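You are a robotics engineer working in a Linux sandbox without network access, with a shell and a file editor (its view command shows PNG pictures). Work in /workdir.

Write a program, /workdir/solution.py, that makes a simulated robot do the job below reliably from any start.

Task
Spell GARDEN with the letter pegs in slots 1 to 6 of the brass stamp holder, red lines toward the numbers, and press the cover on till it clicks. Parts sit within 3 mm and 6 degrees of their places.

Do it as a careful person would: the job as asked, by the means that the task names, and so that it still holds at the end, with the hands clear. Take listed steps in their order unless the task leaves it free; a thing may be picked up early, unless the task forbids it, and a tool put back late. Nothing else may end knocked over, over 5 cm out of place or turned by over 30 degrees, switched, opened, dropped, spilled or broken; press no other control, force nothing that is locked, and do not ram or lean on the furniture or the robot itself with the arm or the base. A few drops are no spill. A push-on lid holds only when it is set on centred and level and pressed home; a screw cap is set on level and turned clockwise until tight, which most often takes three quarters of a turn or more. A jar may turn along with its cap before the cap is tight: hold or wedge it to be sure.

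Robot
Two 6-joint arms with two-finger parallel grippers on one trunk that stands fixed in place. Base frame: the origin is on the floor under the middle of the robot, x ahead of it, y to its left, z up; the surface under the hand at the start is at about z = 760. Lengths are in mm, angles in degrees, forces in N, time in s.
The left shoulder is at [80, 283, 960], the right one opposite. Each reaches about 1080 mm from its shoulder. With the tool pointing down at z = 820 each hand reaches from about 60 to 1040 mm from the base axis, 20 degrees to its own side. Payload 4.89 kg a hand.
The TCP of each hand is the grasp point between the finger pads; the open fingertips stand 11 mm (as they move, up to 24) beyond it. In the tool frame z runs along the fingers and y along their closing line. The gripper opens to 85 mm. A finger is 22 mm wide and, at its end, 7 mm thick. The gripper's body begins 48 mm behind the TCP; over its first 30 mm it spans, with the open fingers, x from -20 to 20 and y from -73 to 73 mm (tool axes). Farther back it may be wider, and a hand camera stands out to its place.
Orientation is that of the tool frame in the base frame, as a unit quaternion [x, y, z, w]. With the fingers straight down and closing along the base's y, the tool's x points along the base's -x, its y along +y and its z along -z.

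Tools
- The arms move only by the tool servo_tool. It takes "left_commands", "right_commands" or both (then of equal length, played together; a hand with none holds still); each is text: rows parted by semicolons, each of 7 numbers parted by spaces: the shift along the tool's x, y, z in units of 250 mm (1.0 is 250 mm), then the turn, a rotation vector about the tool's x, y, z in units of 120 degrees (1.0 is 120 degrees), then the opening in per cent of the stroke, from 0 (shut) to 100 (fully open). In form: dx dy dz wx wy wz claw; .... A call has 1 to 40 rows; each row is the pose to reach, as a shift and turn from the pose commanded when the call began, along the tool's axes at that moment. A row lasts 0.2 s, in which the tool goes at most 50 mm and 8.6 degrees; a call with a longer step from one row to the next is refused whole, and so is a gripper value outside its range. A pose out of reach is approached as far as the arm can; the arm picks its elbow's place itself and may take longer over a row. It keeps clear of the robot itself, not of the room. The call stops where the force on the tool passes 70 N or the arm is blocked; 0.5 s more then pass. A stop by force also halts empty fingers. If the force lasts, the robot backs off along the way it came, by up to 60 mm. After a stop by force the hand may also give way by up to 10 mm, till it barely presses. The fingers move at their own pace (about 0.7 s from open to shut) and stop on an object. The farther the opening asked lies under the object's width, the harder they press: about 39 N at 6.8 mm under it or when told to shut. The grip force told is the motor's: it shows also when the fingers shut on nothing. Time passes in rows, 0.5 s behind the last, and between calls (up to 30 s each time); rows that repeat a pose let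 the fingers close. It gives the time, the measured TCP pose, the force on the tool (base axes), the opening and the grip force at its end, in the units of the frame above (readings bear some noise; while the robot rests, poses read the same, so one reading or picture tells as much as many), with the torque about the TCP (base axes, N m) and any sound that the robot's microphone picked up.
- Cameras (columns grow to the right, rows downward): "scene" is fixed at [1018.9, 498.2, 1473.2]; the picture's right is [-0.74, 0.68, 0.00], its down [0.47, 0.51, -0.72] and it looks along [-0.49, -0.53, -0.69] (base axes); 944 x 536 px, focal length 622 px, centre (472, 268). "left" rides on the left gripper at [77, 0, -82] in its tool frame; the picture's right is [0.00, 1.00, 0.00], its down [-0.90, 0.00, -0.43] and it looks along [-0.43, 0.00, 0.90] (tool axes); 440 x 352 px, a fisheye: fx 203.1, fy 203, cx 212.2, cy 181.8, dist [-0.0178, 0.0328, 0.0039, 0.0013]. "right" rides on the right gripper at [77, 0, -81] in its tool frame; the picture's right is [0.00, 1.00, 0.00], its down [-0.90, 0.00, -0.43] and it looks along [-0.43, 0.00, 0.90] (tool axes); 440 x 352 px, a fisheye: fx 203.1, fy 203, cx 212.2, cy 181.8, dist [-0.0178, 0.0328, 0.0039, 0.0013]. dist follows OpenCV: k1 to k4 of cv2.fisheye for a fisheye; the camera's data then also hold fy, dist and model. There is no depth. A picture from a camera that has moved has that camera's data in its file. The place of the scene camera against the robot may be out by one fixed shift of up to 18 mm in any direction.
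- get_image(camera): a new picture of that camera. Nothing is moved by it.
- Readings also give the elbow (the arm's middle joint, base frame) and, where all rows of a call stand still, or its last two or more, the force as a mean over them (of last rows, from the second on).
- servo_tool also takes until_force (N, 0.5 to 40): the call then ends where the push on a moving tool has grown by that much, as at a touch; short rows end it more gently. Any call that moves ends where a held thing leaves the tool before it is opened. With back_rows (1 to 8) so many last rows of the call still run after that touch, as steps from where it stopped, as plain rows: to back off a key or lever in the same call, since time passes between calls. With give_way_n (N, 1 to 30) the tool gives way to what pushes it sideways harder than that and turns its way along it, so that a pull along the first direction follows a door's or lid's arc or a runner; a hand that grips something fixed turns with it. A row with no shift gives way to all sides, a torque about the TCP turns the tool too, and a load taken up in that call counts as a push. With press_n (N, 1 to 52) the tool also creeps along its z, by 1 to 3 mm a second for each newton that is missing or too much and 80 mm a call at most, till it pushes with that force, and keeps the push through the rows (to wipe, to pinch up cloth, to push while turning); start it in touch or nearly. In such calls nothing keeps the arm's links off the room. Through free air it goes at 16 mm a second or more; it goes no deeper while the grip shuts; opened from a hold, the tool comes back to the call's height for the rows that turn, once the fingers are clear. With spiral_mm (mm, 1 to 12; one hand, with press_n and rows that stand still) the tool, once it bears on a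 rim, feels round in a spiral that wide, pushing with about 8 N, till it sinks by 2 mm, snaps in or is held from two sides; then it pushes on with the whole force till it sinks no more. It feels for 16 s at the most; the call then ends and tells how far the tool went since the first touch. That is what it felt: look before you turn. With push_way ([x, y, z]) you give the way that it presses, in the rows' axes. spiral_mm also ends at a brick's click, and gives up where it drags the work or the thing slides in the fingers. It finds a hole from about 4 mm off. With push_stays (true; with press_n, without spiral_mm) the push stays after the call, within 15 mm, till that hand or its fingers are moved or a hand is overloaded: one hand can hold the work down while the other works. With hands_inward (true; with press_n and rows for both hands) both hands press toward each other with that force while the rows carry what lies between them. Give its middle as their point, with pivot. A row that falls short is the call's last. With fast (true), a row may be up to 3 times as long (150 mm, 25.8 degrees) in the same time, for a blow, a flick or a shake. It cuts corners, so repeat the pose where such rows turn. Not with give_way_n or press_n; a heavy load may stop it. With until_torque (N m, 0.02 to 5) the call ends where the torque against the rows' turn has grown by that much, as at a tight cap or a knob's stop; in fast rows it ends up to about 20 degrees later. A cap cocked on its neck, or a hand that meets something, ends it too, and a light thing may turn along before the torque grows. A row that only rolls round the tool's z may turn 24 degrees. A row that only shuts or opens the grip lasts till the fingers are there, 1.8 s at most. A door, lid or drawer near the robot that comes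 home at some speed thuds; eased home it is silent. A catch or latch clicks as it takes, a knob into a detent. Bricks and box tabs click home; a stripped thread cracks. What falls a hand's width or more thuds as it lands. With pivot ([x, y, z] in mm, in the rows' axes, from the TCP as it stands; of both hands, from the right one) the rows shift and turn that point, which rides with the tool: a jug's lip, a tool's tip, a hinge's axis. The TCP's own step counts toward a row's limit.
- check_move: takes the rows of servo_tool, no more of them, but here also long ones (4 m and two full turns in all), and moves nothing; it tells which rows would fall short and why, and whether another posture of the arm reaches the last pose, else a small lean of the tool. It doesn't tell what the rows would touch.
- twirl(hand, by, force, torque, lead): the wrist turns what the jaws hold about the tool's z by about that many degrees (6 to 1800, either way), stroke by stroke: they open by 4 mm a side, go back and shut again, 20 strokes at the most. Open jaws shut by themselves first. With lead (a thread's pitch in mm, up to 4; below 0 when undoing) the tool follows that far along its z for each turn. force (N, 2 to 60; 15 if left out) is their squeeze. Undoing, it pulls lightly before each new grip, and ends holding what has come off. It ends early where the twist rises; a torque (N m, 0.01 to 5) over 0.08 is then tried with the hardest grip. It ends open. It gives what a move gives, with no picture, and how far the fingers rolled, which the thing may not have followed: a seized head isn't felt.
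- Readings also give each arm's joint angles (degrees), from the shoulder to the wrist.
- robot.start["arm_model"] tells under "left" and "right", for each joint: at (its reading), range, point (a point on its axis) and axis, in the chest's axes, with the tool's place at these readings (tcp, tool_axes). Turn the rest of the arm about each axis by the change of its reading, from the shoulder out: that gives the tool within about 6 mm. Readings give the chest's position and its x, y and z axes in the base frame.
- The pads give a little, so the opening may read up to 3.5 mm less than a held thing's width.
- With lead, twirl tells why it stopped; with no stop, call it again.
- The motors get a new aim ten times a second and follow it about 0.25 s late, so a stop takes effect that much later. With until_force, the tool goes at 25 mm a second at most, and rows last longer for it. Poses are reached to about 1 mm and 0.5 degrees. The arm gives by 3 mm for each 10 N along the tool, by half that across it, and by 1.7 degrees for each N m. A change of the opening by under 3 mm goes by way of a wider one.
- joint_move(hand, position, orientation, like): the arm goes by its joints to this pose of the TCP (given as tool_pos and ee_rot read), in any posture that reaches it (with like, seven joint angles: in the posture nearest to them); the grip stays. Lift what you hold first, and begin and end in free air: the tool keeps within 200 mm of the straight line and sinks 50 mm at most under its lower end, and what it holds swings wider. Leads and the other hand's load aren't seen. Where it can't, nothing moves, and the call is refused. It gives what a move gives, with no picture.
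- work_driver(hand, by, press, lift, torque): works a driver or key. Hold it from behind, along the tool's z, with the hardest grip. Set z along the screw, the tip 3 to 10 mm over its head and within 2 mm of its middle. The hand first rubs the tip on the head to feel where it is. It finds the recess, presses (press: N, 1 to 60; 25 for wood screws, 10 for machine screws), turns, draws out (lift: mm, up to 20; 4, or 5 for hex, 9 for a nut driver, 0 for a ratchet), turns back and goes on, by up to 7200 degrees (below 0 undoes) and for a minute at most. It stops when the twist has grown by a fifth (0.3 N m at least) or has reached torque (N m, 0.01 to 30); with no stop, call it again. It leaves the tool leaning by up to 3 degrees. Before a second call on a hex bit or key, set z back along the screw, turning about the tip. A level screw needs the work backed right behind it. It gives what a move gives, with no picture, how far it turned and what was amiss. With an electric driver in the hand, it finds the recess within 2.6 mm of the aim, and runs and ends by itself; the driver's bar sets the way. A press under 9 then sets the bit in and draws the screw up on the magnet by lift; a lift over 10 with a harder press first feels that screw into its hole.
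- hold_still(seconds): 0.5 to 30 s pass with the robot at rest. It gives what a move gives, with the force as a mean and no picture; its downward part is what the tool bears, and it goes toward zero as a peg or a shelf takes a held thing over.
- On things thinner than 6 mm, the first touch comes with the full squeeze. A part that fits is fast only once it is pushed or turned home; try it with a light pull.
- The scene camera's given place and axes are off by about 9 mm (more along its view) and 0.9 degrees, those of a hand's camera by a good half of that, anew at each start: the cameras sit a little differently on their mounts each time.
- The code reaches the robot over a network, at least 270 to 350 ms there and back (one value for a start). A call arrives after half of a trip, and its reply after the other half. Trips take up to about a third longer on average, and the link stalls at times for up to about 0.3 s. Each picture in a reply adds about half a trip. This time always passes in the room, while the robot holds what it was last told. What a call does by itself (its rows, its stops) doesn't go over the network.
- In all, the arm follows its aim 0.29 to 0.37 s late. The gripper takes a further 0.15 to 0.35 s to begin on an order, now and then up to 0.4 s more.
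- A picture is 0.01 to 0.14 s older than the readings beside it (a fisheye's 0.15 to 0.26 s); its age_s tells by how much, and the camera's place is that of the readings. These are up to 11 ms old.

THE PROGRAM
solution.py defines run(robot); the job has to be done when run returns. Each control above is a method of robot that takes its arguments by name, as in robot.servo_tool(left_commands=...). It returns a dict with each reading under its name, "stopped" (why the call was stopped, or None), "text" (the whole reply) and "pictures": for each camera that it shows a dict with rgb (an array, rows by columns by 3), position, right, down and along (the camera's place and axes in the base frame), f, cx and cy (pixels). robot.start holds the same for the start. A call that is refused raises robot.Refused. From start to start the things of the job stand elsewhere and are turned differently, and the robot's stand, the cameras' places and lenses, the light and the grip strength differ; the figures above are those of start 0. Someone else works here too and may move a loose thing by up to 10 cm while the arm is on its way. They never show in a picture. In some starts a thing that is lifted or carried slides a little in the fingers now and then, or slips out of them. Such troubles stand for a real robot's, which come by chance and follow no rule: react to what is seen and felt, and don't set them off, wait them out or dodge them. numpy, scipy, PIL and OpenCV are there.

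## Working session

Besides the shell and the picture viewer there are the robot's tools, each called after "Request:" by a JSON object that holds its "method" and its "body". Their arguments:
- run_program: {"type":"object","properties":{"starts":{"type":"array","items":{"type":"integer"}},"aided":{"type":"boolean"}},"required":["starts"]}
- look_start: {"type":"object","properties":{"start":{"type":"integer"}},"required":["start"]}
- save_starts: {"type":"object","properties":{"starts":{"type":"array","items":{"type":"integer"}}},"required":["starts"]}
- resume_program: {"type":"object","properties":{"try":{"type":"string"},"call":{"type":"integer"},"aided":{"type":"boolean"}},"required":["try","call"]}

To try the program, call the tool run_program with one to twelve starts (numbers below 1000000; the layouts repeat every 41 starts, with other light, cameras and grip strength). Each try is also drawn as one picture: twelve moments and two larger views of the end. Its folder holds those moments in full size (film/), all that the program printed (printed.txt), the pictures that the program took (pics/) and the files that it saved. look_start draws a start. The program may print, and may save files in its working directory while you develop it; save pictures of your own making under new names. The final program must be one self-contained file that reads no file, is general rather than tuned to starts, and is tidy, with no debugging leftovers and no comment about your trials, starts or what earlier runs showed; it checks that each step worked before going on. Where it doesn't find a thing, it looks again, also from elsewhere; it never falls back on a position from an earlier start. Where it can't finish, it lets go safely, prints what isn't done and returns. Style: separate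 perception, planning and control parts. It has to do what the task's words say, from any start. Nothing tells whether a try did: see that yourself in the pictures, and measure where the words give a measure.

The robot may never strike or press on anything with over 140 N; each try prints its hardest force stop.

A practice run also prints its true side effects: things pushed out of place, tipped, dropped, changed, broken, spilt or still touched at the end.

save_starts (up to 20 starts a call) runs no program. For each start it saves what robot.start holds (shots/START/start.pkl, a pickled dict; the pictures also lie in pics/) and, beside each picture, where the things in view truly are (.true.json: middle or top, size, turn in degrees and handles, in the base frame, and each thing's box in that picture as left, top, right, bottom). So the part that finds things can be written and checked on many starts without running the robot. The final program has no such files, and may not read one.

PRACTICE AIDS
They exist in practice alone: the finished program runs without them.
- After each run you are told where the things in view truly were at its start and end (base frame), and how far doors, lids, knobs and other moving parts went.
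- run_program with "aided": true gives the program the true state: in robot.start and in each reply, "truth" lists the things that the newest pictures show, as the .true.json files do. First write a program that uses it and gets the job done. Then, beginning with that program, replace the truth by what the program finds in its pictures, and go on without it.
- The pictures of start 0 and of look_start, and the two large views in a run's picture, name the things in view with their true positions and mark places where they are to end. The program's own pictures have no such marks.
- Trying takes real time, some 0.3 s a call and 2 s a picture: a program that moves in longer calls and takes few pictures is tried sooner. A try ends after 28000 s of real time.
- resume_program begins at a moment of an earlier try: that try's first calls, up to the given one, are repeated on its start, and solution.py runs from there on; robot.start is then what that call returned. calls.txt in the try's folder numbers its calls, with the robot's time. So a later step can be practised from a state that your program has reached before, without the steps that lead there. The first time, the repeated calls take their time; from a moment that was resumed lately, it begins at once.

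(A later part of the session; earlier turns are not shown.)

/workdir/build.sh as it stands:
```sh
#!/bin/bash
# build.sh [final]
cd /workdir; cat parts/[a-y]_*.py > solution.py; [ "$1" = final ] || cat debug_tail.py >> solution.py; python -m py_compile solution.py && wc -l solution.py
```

```bash
cd /workdir && grep -n -E "PRINT|DROP|drop|> (set_letter|regrip|relay|carry|pick|put)" runs/056_start161/notes.txt | head -80; cat runs/056_start161/printed.txt | tail -30
```

```text
45: 107.5  > set_letter [0]
48: 107.5   > pick_peg [Peg(G mid [625.33 215.65 786.86] yaw 25.8 z[0. 0. 1.] like 0.97 ev 1.18)
61: 155.6  PRINT set_letter: the left hand lost what it held
74: 164.8  > set_letter [0]
77: 164.8   > pick_peg [Peg(G mid [635.6  199.43 786.75] yaw 36.9 z[0. 0. 1.] like 0.97 ev 1.39)
104: 203.2  > set_letter [1]
118: 257.8   > pick_peg [Peg(A mid [759.88 152.3  770.47] yaw 43.3 z[ 0.06 -1.   -0.02] like 0.95 ev 1.51)
127: 270.5   > put_down [left]
131: 276.8  PRINT set_letter: DROP A at [598.  43. 882.]
141: 287.1  > set_letter [1]
150: 310.3   > pick_peg [Peg(A mid [613.39 -19.94 771.41] yaw 166.0 z[ 0.47 -0.88  0.01] like 0.94 ev 1.50)
158: 322.5   > put_down [right]
172: 350.0   > pick_peg [Peg(A mid [599.96 -19.41 770.79] yaw 88.5 z[-0.04 -1.    0.02] like 0.95 ev 1.53)
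180: 362.9   > put_down [right]
189: 379.6   > pick_peg [Peg(A mid [599.51   0.45 781.07] yaw 117.8 z[ 0. -0.  1.] like 0.00 ev 0.00)
216: 414.2  > set_letter [2]
219: 414.2   > pick_peg [Peg(R mid [ 596.21 -105.19  787.42] yaw 93.0 z[0. 0. 1.] like 0.97 ev 1.51)
246: 446.4  > set_letter [3]
249: 446.4   > pick_peg [Peg(D mid [596.02 317.62 787.17] yaw -18.3 z[0. 0. 1.] like 0.96 ev 1.27)
263: 469.1  PRINT set_letter: DROP D at [621. 252. 883.]
275: 478.4  > set_letter [3]
279: 478.4   > pick_peg [Peg(D mid [609.31 284.51 786.83] yaw -37.1 z[0. 0. 1.] like 0.97 ev 1.43)
287: 491.5   > put_down [left]
295: 503.9   > pick_peg [Peg(D mid [580.33  40.67 778.88] yaw -37.1 z[ 0. -0.  1.] like 0.00 ev 0.00)
309: 530.1  PRINT set_letter: DROP D at [686.  68. 870.]
319: 544.0  > set_letter [3]
322: 544.0   > pick_peg [Peg(D mid [680.96  69.89 789.47] yaw 153.4 z[0. 0. 1.] like 0.97 ev 2.02)
356: 582.1  PRINT set_letter: the way into the holder is not free
357: 582.1  > put_down [left]
372: 601.8  > set_letter [3]
375: 601.8   > pick_peg [Peg(D mid [645.08  -3.13 778.66] yaw 154.5 z[0. 0. 1.] like 0.98 ev 1.96)
402: 637.8  > set_letter [4]
405: 637.8   > pick_peg [Peg(E mid [676.42 212.73 786.41] yaw 79.7 z[0. 0. 1.] like 0.97 ev 0.93)
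446: 681.8  > set_letter [5]
450: 681.8   > pick_peg [Peg(N mid [ 829.03 -253.6   773.53] yaw 72.0 z[ 0.94 -0.31  0.11] like 0.98 ev 1.34)
459: 701.3   > put_down [right]
472: 723.5   > pick_peg [Peg(N mid [641.63 -60.59 773.47] yaw 71.7 z[ 0.95 -0.31 -0.02] like 0.97 ev 1.52)
480: 736.3   > put_down [right]
484: 743.4  PRINT set_letter: the right hand lost what it held
493: 754.0  > set_letter [5]
542: 924.0  PRINT set_letter: the peg N is not to be seen
547: 949.6  > set_letter [5]
580:1062.9  PRINT set_letter: the peg N is not to be seen
585:1088.6  > set_letter [5]
618:1206.2  PRINT set_letter: the peg N is not to be seen
627:1239.4  PRINT Not done: N is not in slot 6; the cover is not on
set_letter: the left hand lost what it held
set_letter: DROP A at [598.  43. 882.]
set_letter: DROP D at [621. 252. 883.]
set_letter: DROP D at [686.  68. 870.]
set_letter: the way into the holder is not free
set_letter: the right hand lost what it held
set_letter: the peg N is not to be seen
set_letter: the peg N is not to be seen
set_letter: the peg N is not to be seen
Not done: N is not in slot 6; the cover is not on
```

```bash
cd /workdir && cat parts/g_control.py parts/h_job.py
```

```text
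# ======================================================================================
# Control
# ======================================================================================

class Trouble(Exception):
    """A step did not come out as planned; place is where things may lie otherwise than known."""

    def __init__(self, message, place=None):
        super().__init__(message)
        self.place = place


class NotFound(Trouble):
    """A search of the whole working area was in vain, so that it is no use to repeat it at once."""


class Arm:
    """One arm. aim is the pose last commanded, to which the rows of the next call refer."""

    def __init__(self, robot, side):
        self.robot, self.side, self.reading = robot, side, robot.start
        self.kinematics = Kinematics(robot.start, side)
        self.camera = Camera(robot.start["pictures"][side], self.pose)
        self.aim, self.opening, self.grip = self.pose, FULL_OPENING, None
        self.clicked, self.losses = False, []

    def read(self, name):
        return self.reading[f"{self.side}_{name}"]

    @property
    def pose(self):
        return Pose(self.read("tool_pos"), Rotation.from_quat(self.read("ee_rot")).as_matrix())

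    def play(self, poses, **options):
        """Run one call through these poses; True if it was stopped."""
        steps = [self.aim.inv() @ pose for pose in poses]
        rows = [np.r_[step.p / 250, turn_of(step.R) / 120, 100 * self.opening / FULL_OPENING] for step in steps]
        text = "; ".join(" ".join(f"{value:.7f}" for value in row) for row in rows)
        try:
            self.reading = self.robot.servo_tool(**{f"{self.side}_commands": text}, **options)
        except self.robot.Refused as refusal:
            raise Trouble(f"the {self.side} arm refused a move: {refusal}") from refusal
        sounds = [text for text in self.reading["text"].splitlines() if text.startswith("heard")]
        self.clicked |= any("snap" in sound or "click" in sound for sound in sounds)
        stopped = bool(self.reading["stopped"])
        self.aim = self.pose if stopped or norm(self.pose.p - poses[-1].p) > 15 else poses[-1]
        if self.grip and self.read("grip_width") < self.grip.width - 6:
            self.losses.append(self.pose.p)
            self.open(self.grip.width)
            raise Trouble(f"the {self.side} hand lost what it held", self.pose.p)
        return stopped

    def travel(self, goal, height):
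        """Go to a pose in free air by way of this height."""
        start = self.aim
        height = 0.0 if is_at(start, goal, 12, 6) else height
        legs = [(start.at_height(max(height, start.p[2])), 14.0), (goal.at_height(max(height, goal.p[2])), 45.0),
                (goal, 25.0)]
        legs = [leg for leg, before in zip(legs, [start, legs[0][0], legs[1][0]]) if max(leg[0].apart(before)) > 0.01]
        poses = self.kinematics.route(start, np.array(self.read("joint angles"))[self.kinematics.used], legs)
        if poses is None:
            raise Trouble(f"the {self.side} arm has no way to {goal.p.round()}")
        poses.append(goal)
        for first in range(0, len(poses), 21):
            if self.play(poses[first:first + 21]):
                raise Trouble(f"the {self.side} arm was stopped: {self.reading['stopped']}")
        if not is_at(self.pose, goal, 12, 4):
            raise Trouble(f"the {self.side} arm fell short of {goal.p.round()}")
        self.trim(0.4 + 0.4 * ramp(norm(goal.p - start.p), 50, 300))

    def trim(self, share):
        """Rows are relative, so that small errors add up: draw the aim toward the measured pose."""
        self.aim = self.aim.nudged(share * np.r_[self.pose.p - self.aim.p, 0.5 * turn_of(self.pose.R @ self.aim.R.T)])

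    def feel(self, legs, force):
        """Go slowly along legs (end, step) until the push grows by force; True at such a touch."""
        poses = [self.aim]
        for end, step in legs:
            poses += line(poses[-1], end, step)
        touched = self.play(poses[1:], until_force=force)
        if touched:
            way = unit(poses[-1].p - poses[-2].p)
            on_line = poses[-1].shifted(way * ((self.pose.p - poses[-1].p) @ way))
            self.aim = on_line if norm(on_line.p - self.pose.p) < 4 else self.pose
        elif norm(np.array(self.read("contact_force"))) < 2.5:
            self.trim(0.5)
        return touched

    def search(self, force, width):
        """Press along the fingers and feel round in a spiral until what is held sinks in."""
        self.play([self.aim] * 3, press_n=force, spiral_mm=width)
        self.aim = self.pose

    def open(self, opening):
        self.grip, self.opening = None, opening
        self.play([self.aim])

    def close_on(self, grip, tool):
        """Shut the fingers on a thing for this grip, which asks for the given tool pose; False if none is there."""
        self.open(grip.width - 12)
        width = self.read("grip_width")
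        if width > grip.width - 6:
            along_pads = (tool.inv() @ self.pose).p * [1, 0, 1]
            self.grip = Grip(grip.solid, grip.tool @ Pose(along_pads), width)
        return self.grip is not None

    def photograph(self):
        picture = self.robot.get_image(camera=self.side)["pictures"][self.side]
        return View(picture["rgb"], self.camera, self.pose, self.read("grip_width"))


class Arms:
    """Both arms. One works at a time, while the other waits at its own side."""

    def __init__(self, robot, scene):
        self.scene = scene
        self.by_side = {side: Arm(robot, side) for side in ("left", "right")}
        self.parked = set()

    def __iter__(self):
        return iter(self.by_side.values())

    def __getitem__(self, side):
        return self.by_side[side]

    def nearest(self, point):
        """The arm that holds something, else the one nearer to the point."""
        return min(self, key=lambda arm: (not arm.grip, norm(point - arm.kinematics.base)))

    def park(self, arm):
        if arm not in self.parked:
            base = arm.kinematics.base
            place = [base[0] + 440, base[1] + 110 * np.sign(base[1]), self.scene.table + 220]
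            arm.travel(Pose(place, DOWN), self.scene.table + TRAVEL_HEIGHT)
            self.parked.add(arm)

    def go(self, arm, goal, opening=FULL_OPENING):
        for other in self:
            if other is not arm:
                self.park(other)
        self.parked.discard(arm)
        if not arm.grip:
            arm.opening = opening
        arm.travel(goal, self.scene.table + TRAVEL_HEIGHT)


# ======================================================================================
# Looking about
# ======================================================================================

# A sight is the camera's distance from what it aims at, and the tool's yaw and tilt.
OVERVIEW = (255, 0, 0)
SEARCH_SIGHTS = [OVERVIEW, (205, 0, 0), (220, 0, 20), (220, 0, -20)]
STATIONS = {"left": [(805, 60), (615, 60), (615, 250), (805, 250), (805, 440), (615, 440)],
            "right": [(805, -130), (615, -130), (615, -340), (805, -340)]}
OTHER_STATIONS = {"left": [(700, -20), (560, 150), (850, 150), (700, 350), (560, 540), (780, 560)],
                  "right": [(560, -40), (850, -40), (700, -240), (560, -460), (800, -460)]}
CALIBRATION_VIEWS = [((215, 0, 0), 0), ((215, 0, 0), 130), ((215, 0, 0), -130), ((160, 0, 25), 0), ((190, 0, -20), 0),
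                     ((150, -80, 0), 0), ((150, 80, 0), 0)]  # a sight, and how far left of the holder it aims


def in_working_area(point):
    return 420 < point[0] < 930 and abs(point[1]) < 660


class Lookout:
    """Takes the hands' cameras about and keeps the scene up to date."""

    def __init__(self, arms, scene, planner):
        self.arms, self.scene, self.planner = arms, scene, planner
        self.search_sights, self.dismissed = itertools.cycle(SEARCH_SIGHTS), []

    def look(self, arm, target, sights):
        """Views of a point from those sights that the arm can take."""
        views = []
        for sight in sights:
            tool = self.planner.viewpoint(arm.side, arm.camera.mount, target, *sight)
            if tool:
                tool = tool.at_height(max(tool.p[2], self.scene.table + TRAVEL_HEIGHT)) if arm.grip else tool
                self.arms.go(arm, tool)
                views.append(arm.photograph())
        return views

    def overviews(self, arm, places, sight=OVERVIEW):
        """Views from above of one place after the other, each taken when it is asked for."""
        for x, y in places:
            yield from self.look(arm, np.array([x, y, self.scene.table]), [sight])

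    def find_holder(self, arm):
        """Search for the holder; where it shows only far off, look again from right above it."""
        scene = self.scene
        x, y = scene.holder.p[:2] if scene.holder else (670, 40)
        around = [(x, y), (x + 20, y + 110), (x + 20, y - 110), (x - 90, y), (x + 110, y)]
        for view in self.overviews(arm, around + STATIONS[arm.side] + OTHER_STATIONS[arm.side]):
            holder = find_holder(view, scene.table, scene.filled)
            if holder and view.grain(holder.p) > 1.3:
                closer = next(self.overviews(arm, [holder.p[:2]]), None)
                holder = closer and find_holder(closer, scene.table, scene.filled)
            if holder:
                scene.holder = holder
                return
        raise Trouble("the holder is not to be seen")

    def follow_holder(self, arm, view, screens=NOTHING):
        """Refit the holder to a view; if it has been moved, find it again and give False."""
        holder = track_holder(view, self.scene.holder, self.scene.filled, screens)
        if holder:
            self.scene.holder = holder
        else:
            self.find_holder(arm)
        return holder is not None

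    def calibrate(self, arm):
        """Measure how the camera sits on the hand, from views all round the empty holder."""
        scene = self.scene
        for attempt in range(4):
            if attempt or not scene.holder:
                self.find_holder(arm)
            views = []
            for (distance, yaw, tilt), aside in CALIBRATION_VIEWS:
                sight = distance + 10 * attempt, yaw + 12 * attempt, tilt
                views += self.look(arm, scene.holder.p + [0, aside, 0], [sight])
            bodies = [spot_holder(view, scene.table)[0] for view in views]
            middle = np.median([body.p for body in bodies], 0)
            pairs = [(view, body) for view, body in zip(views, bodies) if norm(body.p - middle) < 30]
            if len(pairs) >= 6 - attempt // 2:
                holder, share = calibrate(arm.camera, *zip(*pairs), scene.table)
                if share > 0.75 - 0.05 * attempt:
                    scene.holder, scene.table = holder, holder.p[2] - HOLDER_HEIGHT
                    return
                arm.camera.mount = arm.camera.given_mount
        raise Trouble(f"the {arm.side} camera could not be calibrated")

    def first_survey(self):
        """Calibrate and look over the working area; an unread shape on the empty holder is taken for its glitter."""
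        scene, views = self.scene, []
        for arm in self.arms:
            self.calibrate(arm)
            views += self.overviews(arm, STATIONS[arm.side])
        self.note_all(views)
        holder = HOLDER.at(scene.holder)
        scene.pegs = [peg for peg in scene.pegs if peg.letter or not holder.hide(peg.middle, peg.middle - 60 * UP)]
        scene.spare_homes = {peg.letter: peg.pose for peg in scene.pegs
                             if peg.letter and peg.letter not in WORD and peg.upright}

    def survey(self, stations):
        """Look over the whole working area again, each time from another sight."""
        sight = next(self.search_sights)
        self.note_all([view for arm in self.arms for view in self.overviews(arm, stations[arm.side], sight)])

    def note_all(self, views):
        self.scene.cover = find_cover(views, self.scene.table, self.scene.cover) or self.scene.cover
        self.scene.spots = even_spots(views, self.scene.table)
        self.note_pegs(views, in_working_area)

    def note_pegs(self, views, wanted):
        """Enter the pegs that the views show, and drop those that they speak against."""
        found = find_pegs(views, self.scene.table, wanted, self.scene.holder, self.scene.filled, self.scene.pegs)
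        standing, kept = {peg.letter for peg in found if peg.upright} - {None}, []
        for old in self.scene.pegs:
            twin = next((peg for peg in found if norm(peg.middle - old.middle) < 18), None)
            seen = best_views(views, old.middle, 3) if wanted(old.middle) else []
            gone = seen and evidence_for(seen, old.pose, neighbours(found, old.middle)) < 0.3
            if twin:
                twin.examined = old.examined and twin.upright and twin.letter == old.letter
                twin.letter = twin.letter or old.letter
            elif old.letter not in standing and (not gone or self.recurs(old)):
                kept.append(old)
        self.scene.set_pegs(kept + found)

    def recurs(self, peg):
        """A peg that was dropped from the list and then found in the same place again is spared once."""
        others = [place for place in self.dismissed if norm(place - peg.middle) > 8]
        again = len(others) < len(self.dismissed)
        self.dismissed = others if again else others + [peg.middle]
        return again

    def search_around(self, point):
        """Look over the neighbourhood of a point afresh."""
        scene, arm, (x, y) = self.scene, self.arms.nearest(point), point[:2]
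        views = list(self.overviews(arm, [(x - 10, y - 60), (x + 110, y), (x - 10, y + 60)]))
        closest_first = sorted(views, key=lambda view: view.grain(scene.holder.p))
        holder = next(filter(None, (find_holder(view, scene.table, scene.filled) for view in closest_first)), None)
        if holder and not is_at(holder, scene.holder, 5, 2):
            self.find_holder(arm)
        scene.cover = scene.cover or find_cover(views, scene.table)
        self.note_pegs(views, lambda place: in_working_area(place) and norm((place - point)[:2]) < 170)

    def examine(self, peg):
        """Look at a peg closely, from the side of its letter if it lies."""
        face, middle = peg.pose.R[:, 2], peg.middle
        yaw = heading(-face) if abs(face[2]) < 0.9 else 0.0
        arm = self.arms.nearest(middle)
        views = self.look(arm, middle, [(165, yaw - 35, -15), (150, yaw, 25), (165, yaw + 35, -15)])
        if len(views) < 2:
            views += self.look(arm, middle, [(160, -60, 0), (160, 60, 0)])
        self.note_pegs(views, lambda place: norm((place - middle)[:2]) < 75)
        for other in self.scene.pegs:
            other.examined |= norm(other.middle - middle) < 25

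    def candidate(self, letter):
        """The peg with this letter, else a fallen one whose letter is hidden; examined if it isn't upright."""
< truncated lines 305-314 >
...ikeness, default=None)
                if not peg:
                    break
                self.examine(peg)
            hidden = [peg for peg in scene.pegs if not peg.letter and not peg.upright]
            if hidden:
                return max(hidden, key=lambda peg: peg.evidence)
        raise NotFound(f"the peg {letter} is not to be seen")

    def examine_cover(self):
        """Look at the cover closely from several sides, searching for it if it isn't where it was."""
        scene = self.scene
        for attempt, stations in enumerate((None, None, OTHER_STATIONS, STATIONS, None)):
            if stations:
                self.survey(stations)
            if scene.cover:
                place, yaw = scene.cover.p, wrap(2 * scene.cover.yaw + 180) / 2 + 20 * attempt
                sights = [(165, yaw - 50, 0), (185, yaw, -20), (170, yaw, 30), (165, yaw + 50, 0)]
                views = self.look(self.arms.nearest(place), place, sights)
                scene.cover = find_cover(views, scene.table, scene.cover, 0.55 - 0.03 * attempt)
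                if scene.cover:
                    return
                self.search_around(place)
        raise Trouble("the cover is not to be seen")


# ======================================================================================
# The job
# ======================================================================================

SHANK_LENGTH = PEG_LENGTH - HEAD_LENGTH
PIN_HEIGHT = 15.0
PEG_PUSH, COVER_PUSH = 9.0, 3.0  # under more, a cover with only one foot on its pin tilts and wedges


class Job:
    """Sets the six pegs and then the cover, checking each step and taking it up again if it failed."""

    def __init__(self, robot):
        self.scene = Scene()
        self.arms = Arms(robot, self.scene)
        self.planner = Planner(self.scene, {arm.side: arm.kinematics for arm in self.arms})
        self.lookout = Lookout(self.arms, self.scene, self.planner)
        self.covered, self.letter_in_hand = False, None
        self.doubted, self.missed, self.patience = [], [], 20

    def do(self):
        if not self.persist(self.lookout.first_survey, tries=2):
            return
        for _ in range(3):
            for slot in range(len(WORD)):
                if slot not in self.scene.filled:
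                    self.persist(self.set_letter, slot)
            if self.persist(self.proofread) and len(self.scene.filled) == len(WORD):
                self.covered = self.persist(self.set_cover)
                break
        for letter in self.scene.spare_homes:
            self.persist(self.restore, letter)

    def persist(self, step, *arguments, tries=5):
        """Run a step until it works, tidying up after each failure; False if it never does."""
        for _ in range(min(tries, self.patience)):
            try:
                self.tidy_up()
                step(*arguments)
                return True
            except (Trouble, ValueError, IndexError) as trouble:
                print(f"{step.__name__}: {trouble}")
                self.patience -= 1
                if isinstance(trouble, NotFound):
                    break
                if getattr(trouble, "place", None) is not None:
                    self.doubted.append(trouble.place)
        return False

    def tidy_up(self):
        """Put down whatever a hand still holds, and look where things may have changed."""
        for arm in self.arms:
            if arm.grip:
                self.put_down(arm, self.planner.refuges(arm.side, arm.grip, arm.pose))
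        while self.doubted:
            self.lookout.search_around(self.doubted.pop())

    def finish(self):
        self.doubted, self.patience = [], 4
        for arm in self.arms:
            self.persist(self.arms.park, arm, tries=2)
        undone = [f"{letter} is not in slot {slot + 1}" for slot, letter in enumerate(WORD)
                  if slot not in self.scene.filled]
        undone += [] if self.covered else ["the cover is not on"]
        print("Not done: " + "; ".join(undone) if undone else f"{WORD} is set and the cover has clicked on.")

    # ---- Taking and putting down

    def take(self, arm, tool, grip):
        """Go in along the fingers to this pose and close on the thing there."""
        entry = arm.aim
        above = tool @ Pose([0, 0, (tool.inv() @ entry).p[2] + 4])
        arm.feel([(above, 4.0), (tool @ Pose([0, 0, -4]), 4.0), (tool, 2.0)], force=4)
        opening = arm.opening
        if norm(arm.pose.p - tool.p) > 5:
            problem = "a finger met something"
        elif not arm.close_on(grip, tool):
            problem = "the fingers closed on nothing"
        else:
            return
        self.planner.failed.append(tool)
        self.release(arm, opening)
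        raise Trouble(problem, tool.p)

    def release(self, arm, opening):
        """Open the fingers and draw them back until they are clear."""
        arm.open(opening)
        arm.play(line(arm.aim, self.planner.approach(arm.aim, opening), 10.0))

    def put_down(self, arm, places):
        """Lower what the hand holds onto the first of these places that is free; no place is tried twice."""
        grip = arm.grip
        for place in itertools.islice(places, 4):
            tool = place @ grip.tool
            self.arms.go(arm, tool.shifted(SAFE_HEIGHT * UP))
            landed = arm.feel([(tool.shifted((BOARD_HEIGHT + 3) * UP), 5.0), (tool.shifted(-8 * UP), 1.5)], force=3)
            self.scene.spots = [spot for spot in self.scene.spots if norm((spot - place.p)[:2]) > 35]
            if landed and arm.pose.p[2] < tool.p[2] + BOARD_HEIGHT + 6:
                rest = arm.pose @ grip.tool.inv()
                self.release(arm, grip.width + 10)
                if grip.solid is COVER:
                    self.scene.cover = rest
                else:
                    self.scene.pegs.append(Peg(rest, self.letter_in_hand))
                return
        raise Trouble("there is no free place to put something down")

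    def above(self, arm, place, height):
        """The tool's pose that holds its load this high above a place in the holder's frame."""
        return (self.scene.holder @ place).shifted(height * UP) @ arm.grip.tool

    def left_to_go(self, arm, place):
        return arm.pose.p[2] - self.above(arm, place, 0).p[2]

    def measure_load(self, arm):
        """Measure how the load sits in the fingers; gives the view, and the load as it stands in it."""
        view, grip = arm.photograph(), arm.grip
        pose = arm.pose @ grip.tool.inv()
        pose = find_held_cover(view, pose) if grip.solid is COVER else find_held_peg(view, pose, self.letter_in_hand)
        if not pose:
            raise Trouble(f"what the {arm.side} hand holds sits badly in the fingers")
        grip.tool = pose.inv() @ arm.pose
        return view, grip.solid.at(pose).grown(1.0)

    def sight(self, arm):
        """Measure the load and the holder in one picture; False if the holder had been moved."""
        return self.lookout.follow_holder(arm, *self.measure_load(arm))

    def has_turned(self, arm):
        """Measure the load again; True if it has turned in the fingers since it was last measured."""
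        before = arm.grip.tool
        self.measure_load(arm)
        return abs(turn_of(arm.grip.tool.R @ before.R.T)[2]) > 1.8

    def fit_in(self, arm, place, depth, push, is_home):
        """Lower the arm's load to a place in the holder's frame until is_home(); slot or pins guide its last depth.

        A load that doesn't go in is set level, drawn out, and tried anew a little turned. One that holds against
        being drawn out is felt in again instead, for it would lift the holder.
        """
        def lower(force, *legs):
            return arm.feel([(self.above(arm, aim, height), step) for height, step in legs], force)

        for turn in (0.0, 1.3, -1.3, 0.0):
            aim = place @ Pose(R=rot_z(turn))
            self.arms.go(arm, self.above(arm, aim, SAFE_HEIGHT - HOLDER_HEIGHT + depth))
            if not self.sight(arm) or lower(4, (depth + 26, 4.0), (depth + 5, 4.0)) or not self.sight(arm):
                continue
            lower(4, (depth + 3, 1.0))
            lower(push, (depth + 1, 1.5), (depth - 5, 1.5), (-4, 3.0))
            stuck = abs(self.left_to_go(arm, place) - depth) < 6
            if stuck and self.has_turned(arm):
                continue
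            for _ in range(3):
                if stuck:
                    arm.search(push, width=4)
                if is_home():
                    return
                self.measure_load(arm)
                lower(push, (max(self.left_to_go(arm, place), 0) + 1, 1.0))
                stuck = arm.feel([(arm.aim.shifted((depth + 3) * UP), 1.5)], push)
                if not stuck:
                    break
        raise Trouble("the way into the holder is not free", self.scene.holder.p)

    # ---- The pegs

    def fetch(self, letter, grips, goal):
        """Get a peg into a hand that can bring it to goal(), regripping as needed; None if it is there already."""
        for _ in range(10):
            peg = self.lookout.candidate(letter)
            if peg.letter == letter and is_at(peg.pose, goal()):
                return None
            pickup = peg.upright and self.planner.delivery(peg.pose, grips, goal(), self.scene.solids(peg))
            if pickup:
                return self.pick_peg(peg, pickup)
            plan = self.planner.regrip(peg, grips, goal())
            if not plan:
                raise Trouble("a peg lies where no hand can take it", peg.middle)
            self.put_down(self.pick_peg(peg, plan[0]), plan[1])
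        raise Trouble(f"the peg {letter} does not come to stand")

    def set_letter(self, slot):
        scene = self.scene
        arm = self.fetch(WORD[slot], setting_grips(slot, scene.filled), lambda: scene.seat(slot))
        if arm:
            self.insert(arm, slot)
        else:
            scene.pegs.remove(scene.peg(WORD[slot]))
        scene.filled = tuple(sorted(scene.filled + (slot,)))

    def restore(self, letter):
        """Stand a spare peg back in its place if something that fell has upset it."""
        home, peg = self.scene.spare_homes[letter], self.scene.peg(letter)
        upset = not peg or not is_at(peg.pose, home, 35, 20)
        if upset and any(norm((place - home.p)[:2]) < 170 for arm in self.arms for place in arm.losses):
            arm = self.fetch(letter, PLAIN_GRIPS, lambda: home)
            if arm:
                self.put_down(arm, [home.at_height(self.scene.table + PEG_LENGTH)])

    def pick_peg(self, peg, pickup):
        """Take a last look at a peg and grip it; gives the arm that holds it.

        Where that look misses the peg but a search then finds it in the same place, the search is believed.
        """
        arm, scene = self.arms[pickup.side], self.scene
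        self.arms.go(arm, self.planner.approach(peg.pose @ pickup.grip.tool, pickup.opening), pickup.opening)
        seen = confirm_peg(arm.photograph(), peg, scene.table, scene.solids(peg))
        if not seen and all(norm(peg.middle - place) > 5 for place in self.missed):
            self.missed.append(peg.middle)
            raise Trouble("the peg is not where it was", peg.middle)
        seen = seen or peg
        scene.pegs[scene.pegs.index(peg)] = seen
        if seen.letter != peg.letter or seen.pose.apart(peg.pose)[1] > 25:
            raise Trouble("the peg is not as it was read")
        self.take(arm, seen.pose @ pickup.grip.tool, pickup.grip)
        scene.pegs.remove(seen)
        self.letter_in_hand = seen.letter
        return arm

    def insert(self, arm, slot):
        place = seat(slot).shifted([0.6 * free_side(slot, self.scene.filled), 0, 0])
        self.fit_in(arm, place, SHANK_LENGTH, PEG_PUSH, lambda: self.left_to_go(arm, place) < SHANK_LENGTH - 6)
        self.release(arm, arm.grip.width + 8)
        self.check_seated(arm, slot)

    def check_seated(self, arm, slot):
        scene, view = self.scene, arm.photograph()
        scene.holder = track_holder(view, scene.holder, scene.filled + (slot,)) or scene.holder
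        peg = refine_peg([view], scene.seat(slot))
        if peg.letter != WORD[slot] or not is_at(peg.pose, scene.seat(slot)):
            raise Trouble("the peg is not down in its slot", scene.holder.p)

    def proofread(self):
        """Read the word in the holder; a slot that doesn't show its letter counts as empty again."""
        scene = self.scene
        arm = self.arms.nearest(scene.cover.p if scene.cover else scene.holder.p)
        yaw = wrap(2 * scene.holder.yaw + 180) / 2
        views = self.lookout.look(arm, scene.holder.p, [(160, yaw, 15)])
        if not views or not self.lookout.follow_holder(arm, views[0]):
            raise Trouble("the holder is not where it was")
        likeness = letters_seated(views, scene.holder, scene.filled)
        scene.filled = tuple(slot for slot in scene.filled if not 0 < likeness[slot] < 0.7)

    # ---- The cover

    def set_cover(self):
        for _ in range(5):
            self.lookout.examine_cover()
            plan = self.planner.cover_delivery(self.scene.cover)
            if plan:
                self.press_on(self.pick_cover(plan[0]), plan[1])
                return
            plan = self.planner.cover_relay()
            if not plan:
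                raise Trouble("the cover lies where no hand can take it")
            self.put_down(self.pick_cover(plan[0]), plan[1])
        raise Trouble("the cover does not come to stand")

    def pick_cover(self, pickup):
        arm, scene = self.arms[pickup.side], self.scene
        opening = pickup.opening + 4
        self.arms.go(arm, self.planner.approach(scene.cover @ pickup.grip.tool, opening), opening)
        cover, plate, knob = fit_cover([arm.photograph()], scene.cover, [1, 1, 0.5, 0, 0.5, 1], (3, 2, 2))
        if max(plate, knob) < 0.4:
            raise Trouble("the cover is not as it was seen")
        self.take(arm, cover @ pickup.grip.tool, pickup.grip)
        scene.cover = None
        return arm

    def press_on(self, arm, place):
        arm.clicked = False
        self.fit_in(arm, place, PIN_HEIGHT, COVER_PUSH, lambda: self.press_home(arm, place))
        self.release(arm, arm.grip.width + 16)

    def press_home(self, arm, place):
        """Press the cover until it has clicked; False if a foot stands on top of its pin or no click comes."""
        for force in (12, 25):
            if not arm.clicked:
                self.measure_load(arm)
                cover = self.scene.holder.inv() @ arm.pose @ arm.grip.tool.inv()
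                if (cover(FEET) - place(FEET))[:, 2].max() > PIN_HEIGHT - 4:
                    return False
            arm.feel([(self.above(arm, place, -force / 3 - 5), 1.5)], force)
            if arm.clicked:
                return True
        return False


def run(robot):
    job = Job(robot)
    try:
        job.do()
    finally:
        job.finish()
```

```bash
cd /workdir && sed -n 470,495p runs/056_start161/notes.txt; sed -n 298,318p parts/h_job.py >/dev/null; grep -n "def candidate" -A22 parts/h_job.py
```

```text
 723.5   < candidate Peg(N mid [641.63 -60.59 773.47] yaw 71.7 z[ 0.95 -0.31 -0.02] like 0.97 ev 1.52) cpu 0.4
 723.5   < regrip [Pickup(right w21 open 33 cost 3.2 <[ 0.   21.03  3.14] yaw -90.0 z[-0.   -0.87 -0.5 ]>) _] cpu 0.8
 723.5   > pick_peg [Peg(N mid [641.63 -60.59 773.47] yaw 71.7 z[ 0.95 -0.31 -0.02] like 0.97 ev 1.52)
            Pickup(right w21 open 33 cost 3.2 <[ 0.   21.03  3.14] yaw -90.0 z[-0.   -0.87 -0.5 ]>)]
 729.5    view90 right set_letter/fetch/pick_peg [693.4 -77.9 846.9]
 729.5    < confirm_peg Peg(N mid [641.81 -60.34 773.43] yaw 71.4 z[ 0.95 -0.32 -0.02] like 0.97 ev 1.37) cpu 0.1
 729.5    > take [right <[662.58 -67.58 794.08] yaw -18.2 z[-0.48  0.17 -0.86]>]
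 734.7       . right 18 {'until_force': 4} [662.4 -68.3 795.1] err [-0.18 -0.72  1.02] F [-0.1, -0.1, -0.2] M [-0.02, -0.03, 0.03] w 32.6 0.0 []
 736.3       . right 1 {} [662.4 -68.3 795.1] err [-0.09 -0.36  0.51] F [0.1, -0.2, 0.2] M [0.0, 0.04, 0.02] w 21.2 28.6 []
 736.3   < pick_peg right cpu 0.1
 736.3   > put_down [right]
 741.8        TRUE letter n peg [389.0, 11.0, 13.0] yaw -177.0 tilt 88 [0.0, 27.0]
 743.4        TRUE letter n peg [389.0, 10.0, 13.0] yaw -177.0 tilt 82 [-3.0, 28.0]
 743.4      . right 1 {} [670.9 -57.6 881.7] err [ 0.   0.  -0.1] F [-0.3, -0.3, 0.1] M [0.01, 0.04, -0.02] w 20.7 0.0 []
 743.4  PRINT set_letter: the right hand lost what it held
 743.4  > search_around [[670.9 -57.6 881.7]]
 749.0   view91 right search_around/overviews/look [ 662.3 -117.1  919.7]
 751.5   view92 right search_around/overviews/look [782.5 -57.9 918.8]
 754.0   view93 right search_around/overviews/look [660.6   6.3 922. ]
 754.0    < letters_seated {0: np.float64(0.9682885735741927), 1: np.float64(0.9799761083368346), 2: np.float64(0.9760263671654198), 3: np.float64(0.9683289270695916), 4: np.float64(0.963864191776157)} cpu 0.0
 754.0    < letters_seated {0: np.float64(-0.20539983411258939), 1: np.float64(0.37677064842339547), 2: np.float64(0.39753534562180526), 3: np.float64(0.44388726627027547), 4: np.float64(0.3913391978713445)} cpu 0.0
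 754.0   < find_holder <[696.79  61.24 780.28] yaw 154.3 z[0. 0. 1.]> cpu 0.3
 754.0   < find_pegs [Peg(B mid [ 625.16 -190.6   787.14] yaw 93.1 z[0. 0. 1.] like 0.97 ev 1.35)] cpu 5.3
 754.0  > set_letter [5]
 754.0   > candidate [N]
 754.0    > survey [{'left': [(700, -20), (560, 150), (850, 150), (700, 350), (560, 540), (780, 560)], 'right': [(560, -40), (850, -40), (700, -240), (560, -460), (800, -460)]}]
192:    def candidate(self, letter):
193-        """The peg with this letter, else a fallen one whose letter is hidden; examined if it isn't upright."""
194-        scene = self.scene
195-        for stations in (None, OTHER_STATIONS, STATIONS):
196-            if stations:
197-                self.survey(stations)
198-            for _ in range(12):
199-                peg = scene.peg(letter)
200-                if peg and (peg.upright or peg.examined):
201-                    return peg
202-                doubtful = [other for other in scene.pegs if not other.examined and (stations or not other.letter)]
203-                peg = peg or min(doubtful, key=lambda other: other.likeness, default=None)
204-                if not peg:
205-                    break
206-                self.examine(peg)
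207-            hidden = [peg for peg in scene.pegs if not peg.letter and not peg.upright]
208-            if hidden:
209-                return max(hidden, key=lambda peg: peg.evidence)
210-        raise NotFound(f"the peg {letter} is not to be seen")
211-
212-    def examine_cover(self):
213-        """Look at the cover closely from several sides, searching for it if it isn't where it was."""
214-        scene = self.scene
```

```bash
cd /workdir && grep -h "lost what it held" runs/0[45]*/printed.txt | wc -l; for d in runs/05[0-6]*; do n=$(grep -c "lost what it held" $d/printed.txt); [ $n -gt 0 ] && echo $d $n; done | head -50; cat tmp/drops.py | head -40
```

```text
19
runs/050_start3002 1
runs/051_start3013 1
runs/051_start3015 1
runs/051_start3020 1
runs/054_start3013 1
runs/055_start150 1
runs/055_start154 1
runs/055_start157 1
runs/056_start161 2
runs/056_start162 1
runs/056_start163 2
import glob,re,sys,numpy as np
for f in sorted(sum((glob.glob(f'runs/{p}*/notes.txt') for p in sys.argv[1:]),[])):
    L=open(f).read().split('\n'); last={}
    for i,l in enumerate(L):
        m=re.search(r'TRUE (letter \w peg|clear cover) \[(.*?)\] yaw (\S+) tilt (\S+) \[(.*?)\]',l)
        if m: last[m[1]]=(np.array(eval(m[2])),m[4],eval(m[5]),i)
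        if 'PRINT' in l and ('DROP' in l or 'lost what' in l):
            t=float(l.split()[0]); 
            hand=[x for x in L[i:i+3] if 'search_around' in x]
            if not hand: continue
            at=np.array([float(x) for x in re.search(r'\[\[(.*?)\]\]',hand[0])[1].split()])
            k=max(last,key=lambda k:last[k][3]-0*1) if last else None
            cands={}
            for j in range(max(0,i-12),min(len(L),i+25)):
                m=re.search(r'TRUE (letter \w peg|clear cover) \[(.*?)\] yaw (\S+) tilt (\S+) \[(.*?)\]',L[j])
                if m and abs(float(L[j].split()[0])-t)<14: cands.setdefault(m[1],[]).append((eval(m[2]),m[4],eval(m[5])[0]-760))
            s=' | '.join(f"{k[7] if 'peg' in k else 'cover'}: low {max(c[2] for c in v):.0f} tilt {max(v,key=lambda c:c[2])[1]} -> {v[-1][0]} tilt {v[-1][1]} d={np.linalg.norm(np.array(v[-1][0][:2])-at[:2]):.0f}" for k,v in cands.items())
            print(f.split('/')[1],t,'real' if 'lost' in l and 'purpose' not in l else 'inj',at.round(),s)
```

```bash
cd /workdir && ./build.sh final && awk 'length>120' solution.py | wc -l && (python -m pyflakes solution.py 2>/dev/null || echo "no pyflakes") && grep -n -i -E "truth|debug|open\(|pickle|random|trial|start [0-9]" solution.py | head; head -30 solution.py; cp solution.py tmp/solution_057.py
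```

```text
2045 solution.py
0
no pyflakes
923:    """The pose best borne out near the guesses, by trying ever smaller random changes."""
924:    random, score = np.random.default_rng(0), np.zeros(0)
933:        step = random.normal(size=(200, 6)) * spread * scale
1462:            self.open(self.grip.width)
1507:    def open(self, opening):
1513:        self.open(grip.width - 12)
1837:        arm.open(opening)
"""Spell GARDEN with letter pegs in the brass stamp holder and press the cover on.

Lengths are in mm, angles in degrees, forces in N. The parts of this file: geometry, shapes
of the things, perception, planning, control, and the job that ties them together.
"""
import itertools
from dataclasses import dataclass
from functools import cached_property, lru_cache

import cv2
import numpy as np
from scipy.spatial.transform import Rotation

WORD = "GARDEN"


# ======================================================================================
# Geometry
# ======================================================================================

UP = np.array([0.0, 0.0, 1.0])
DOWN = np.diag([-1.0, 1.0, -1.0])


def rot(vector):
    """The rotation matrix of a rotation vector."""
    return cv2.Rodrigues(np.radians(np.asarray(vector, float)))[0]


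def rot_z(angle):
```

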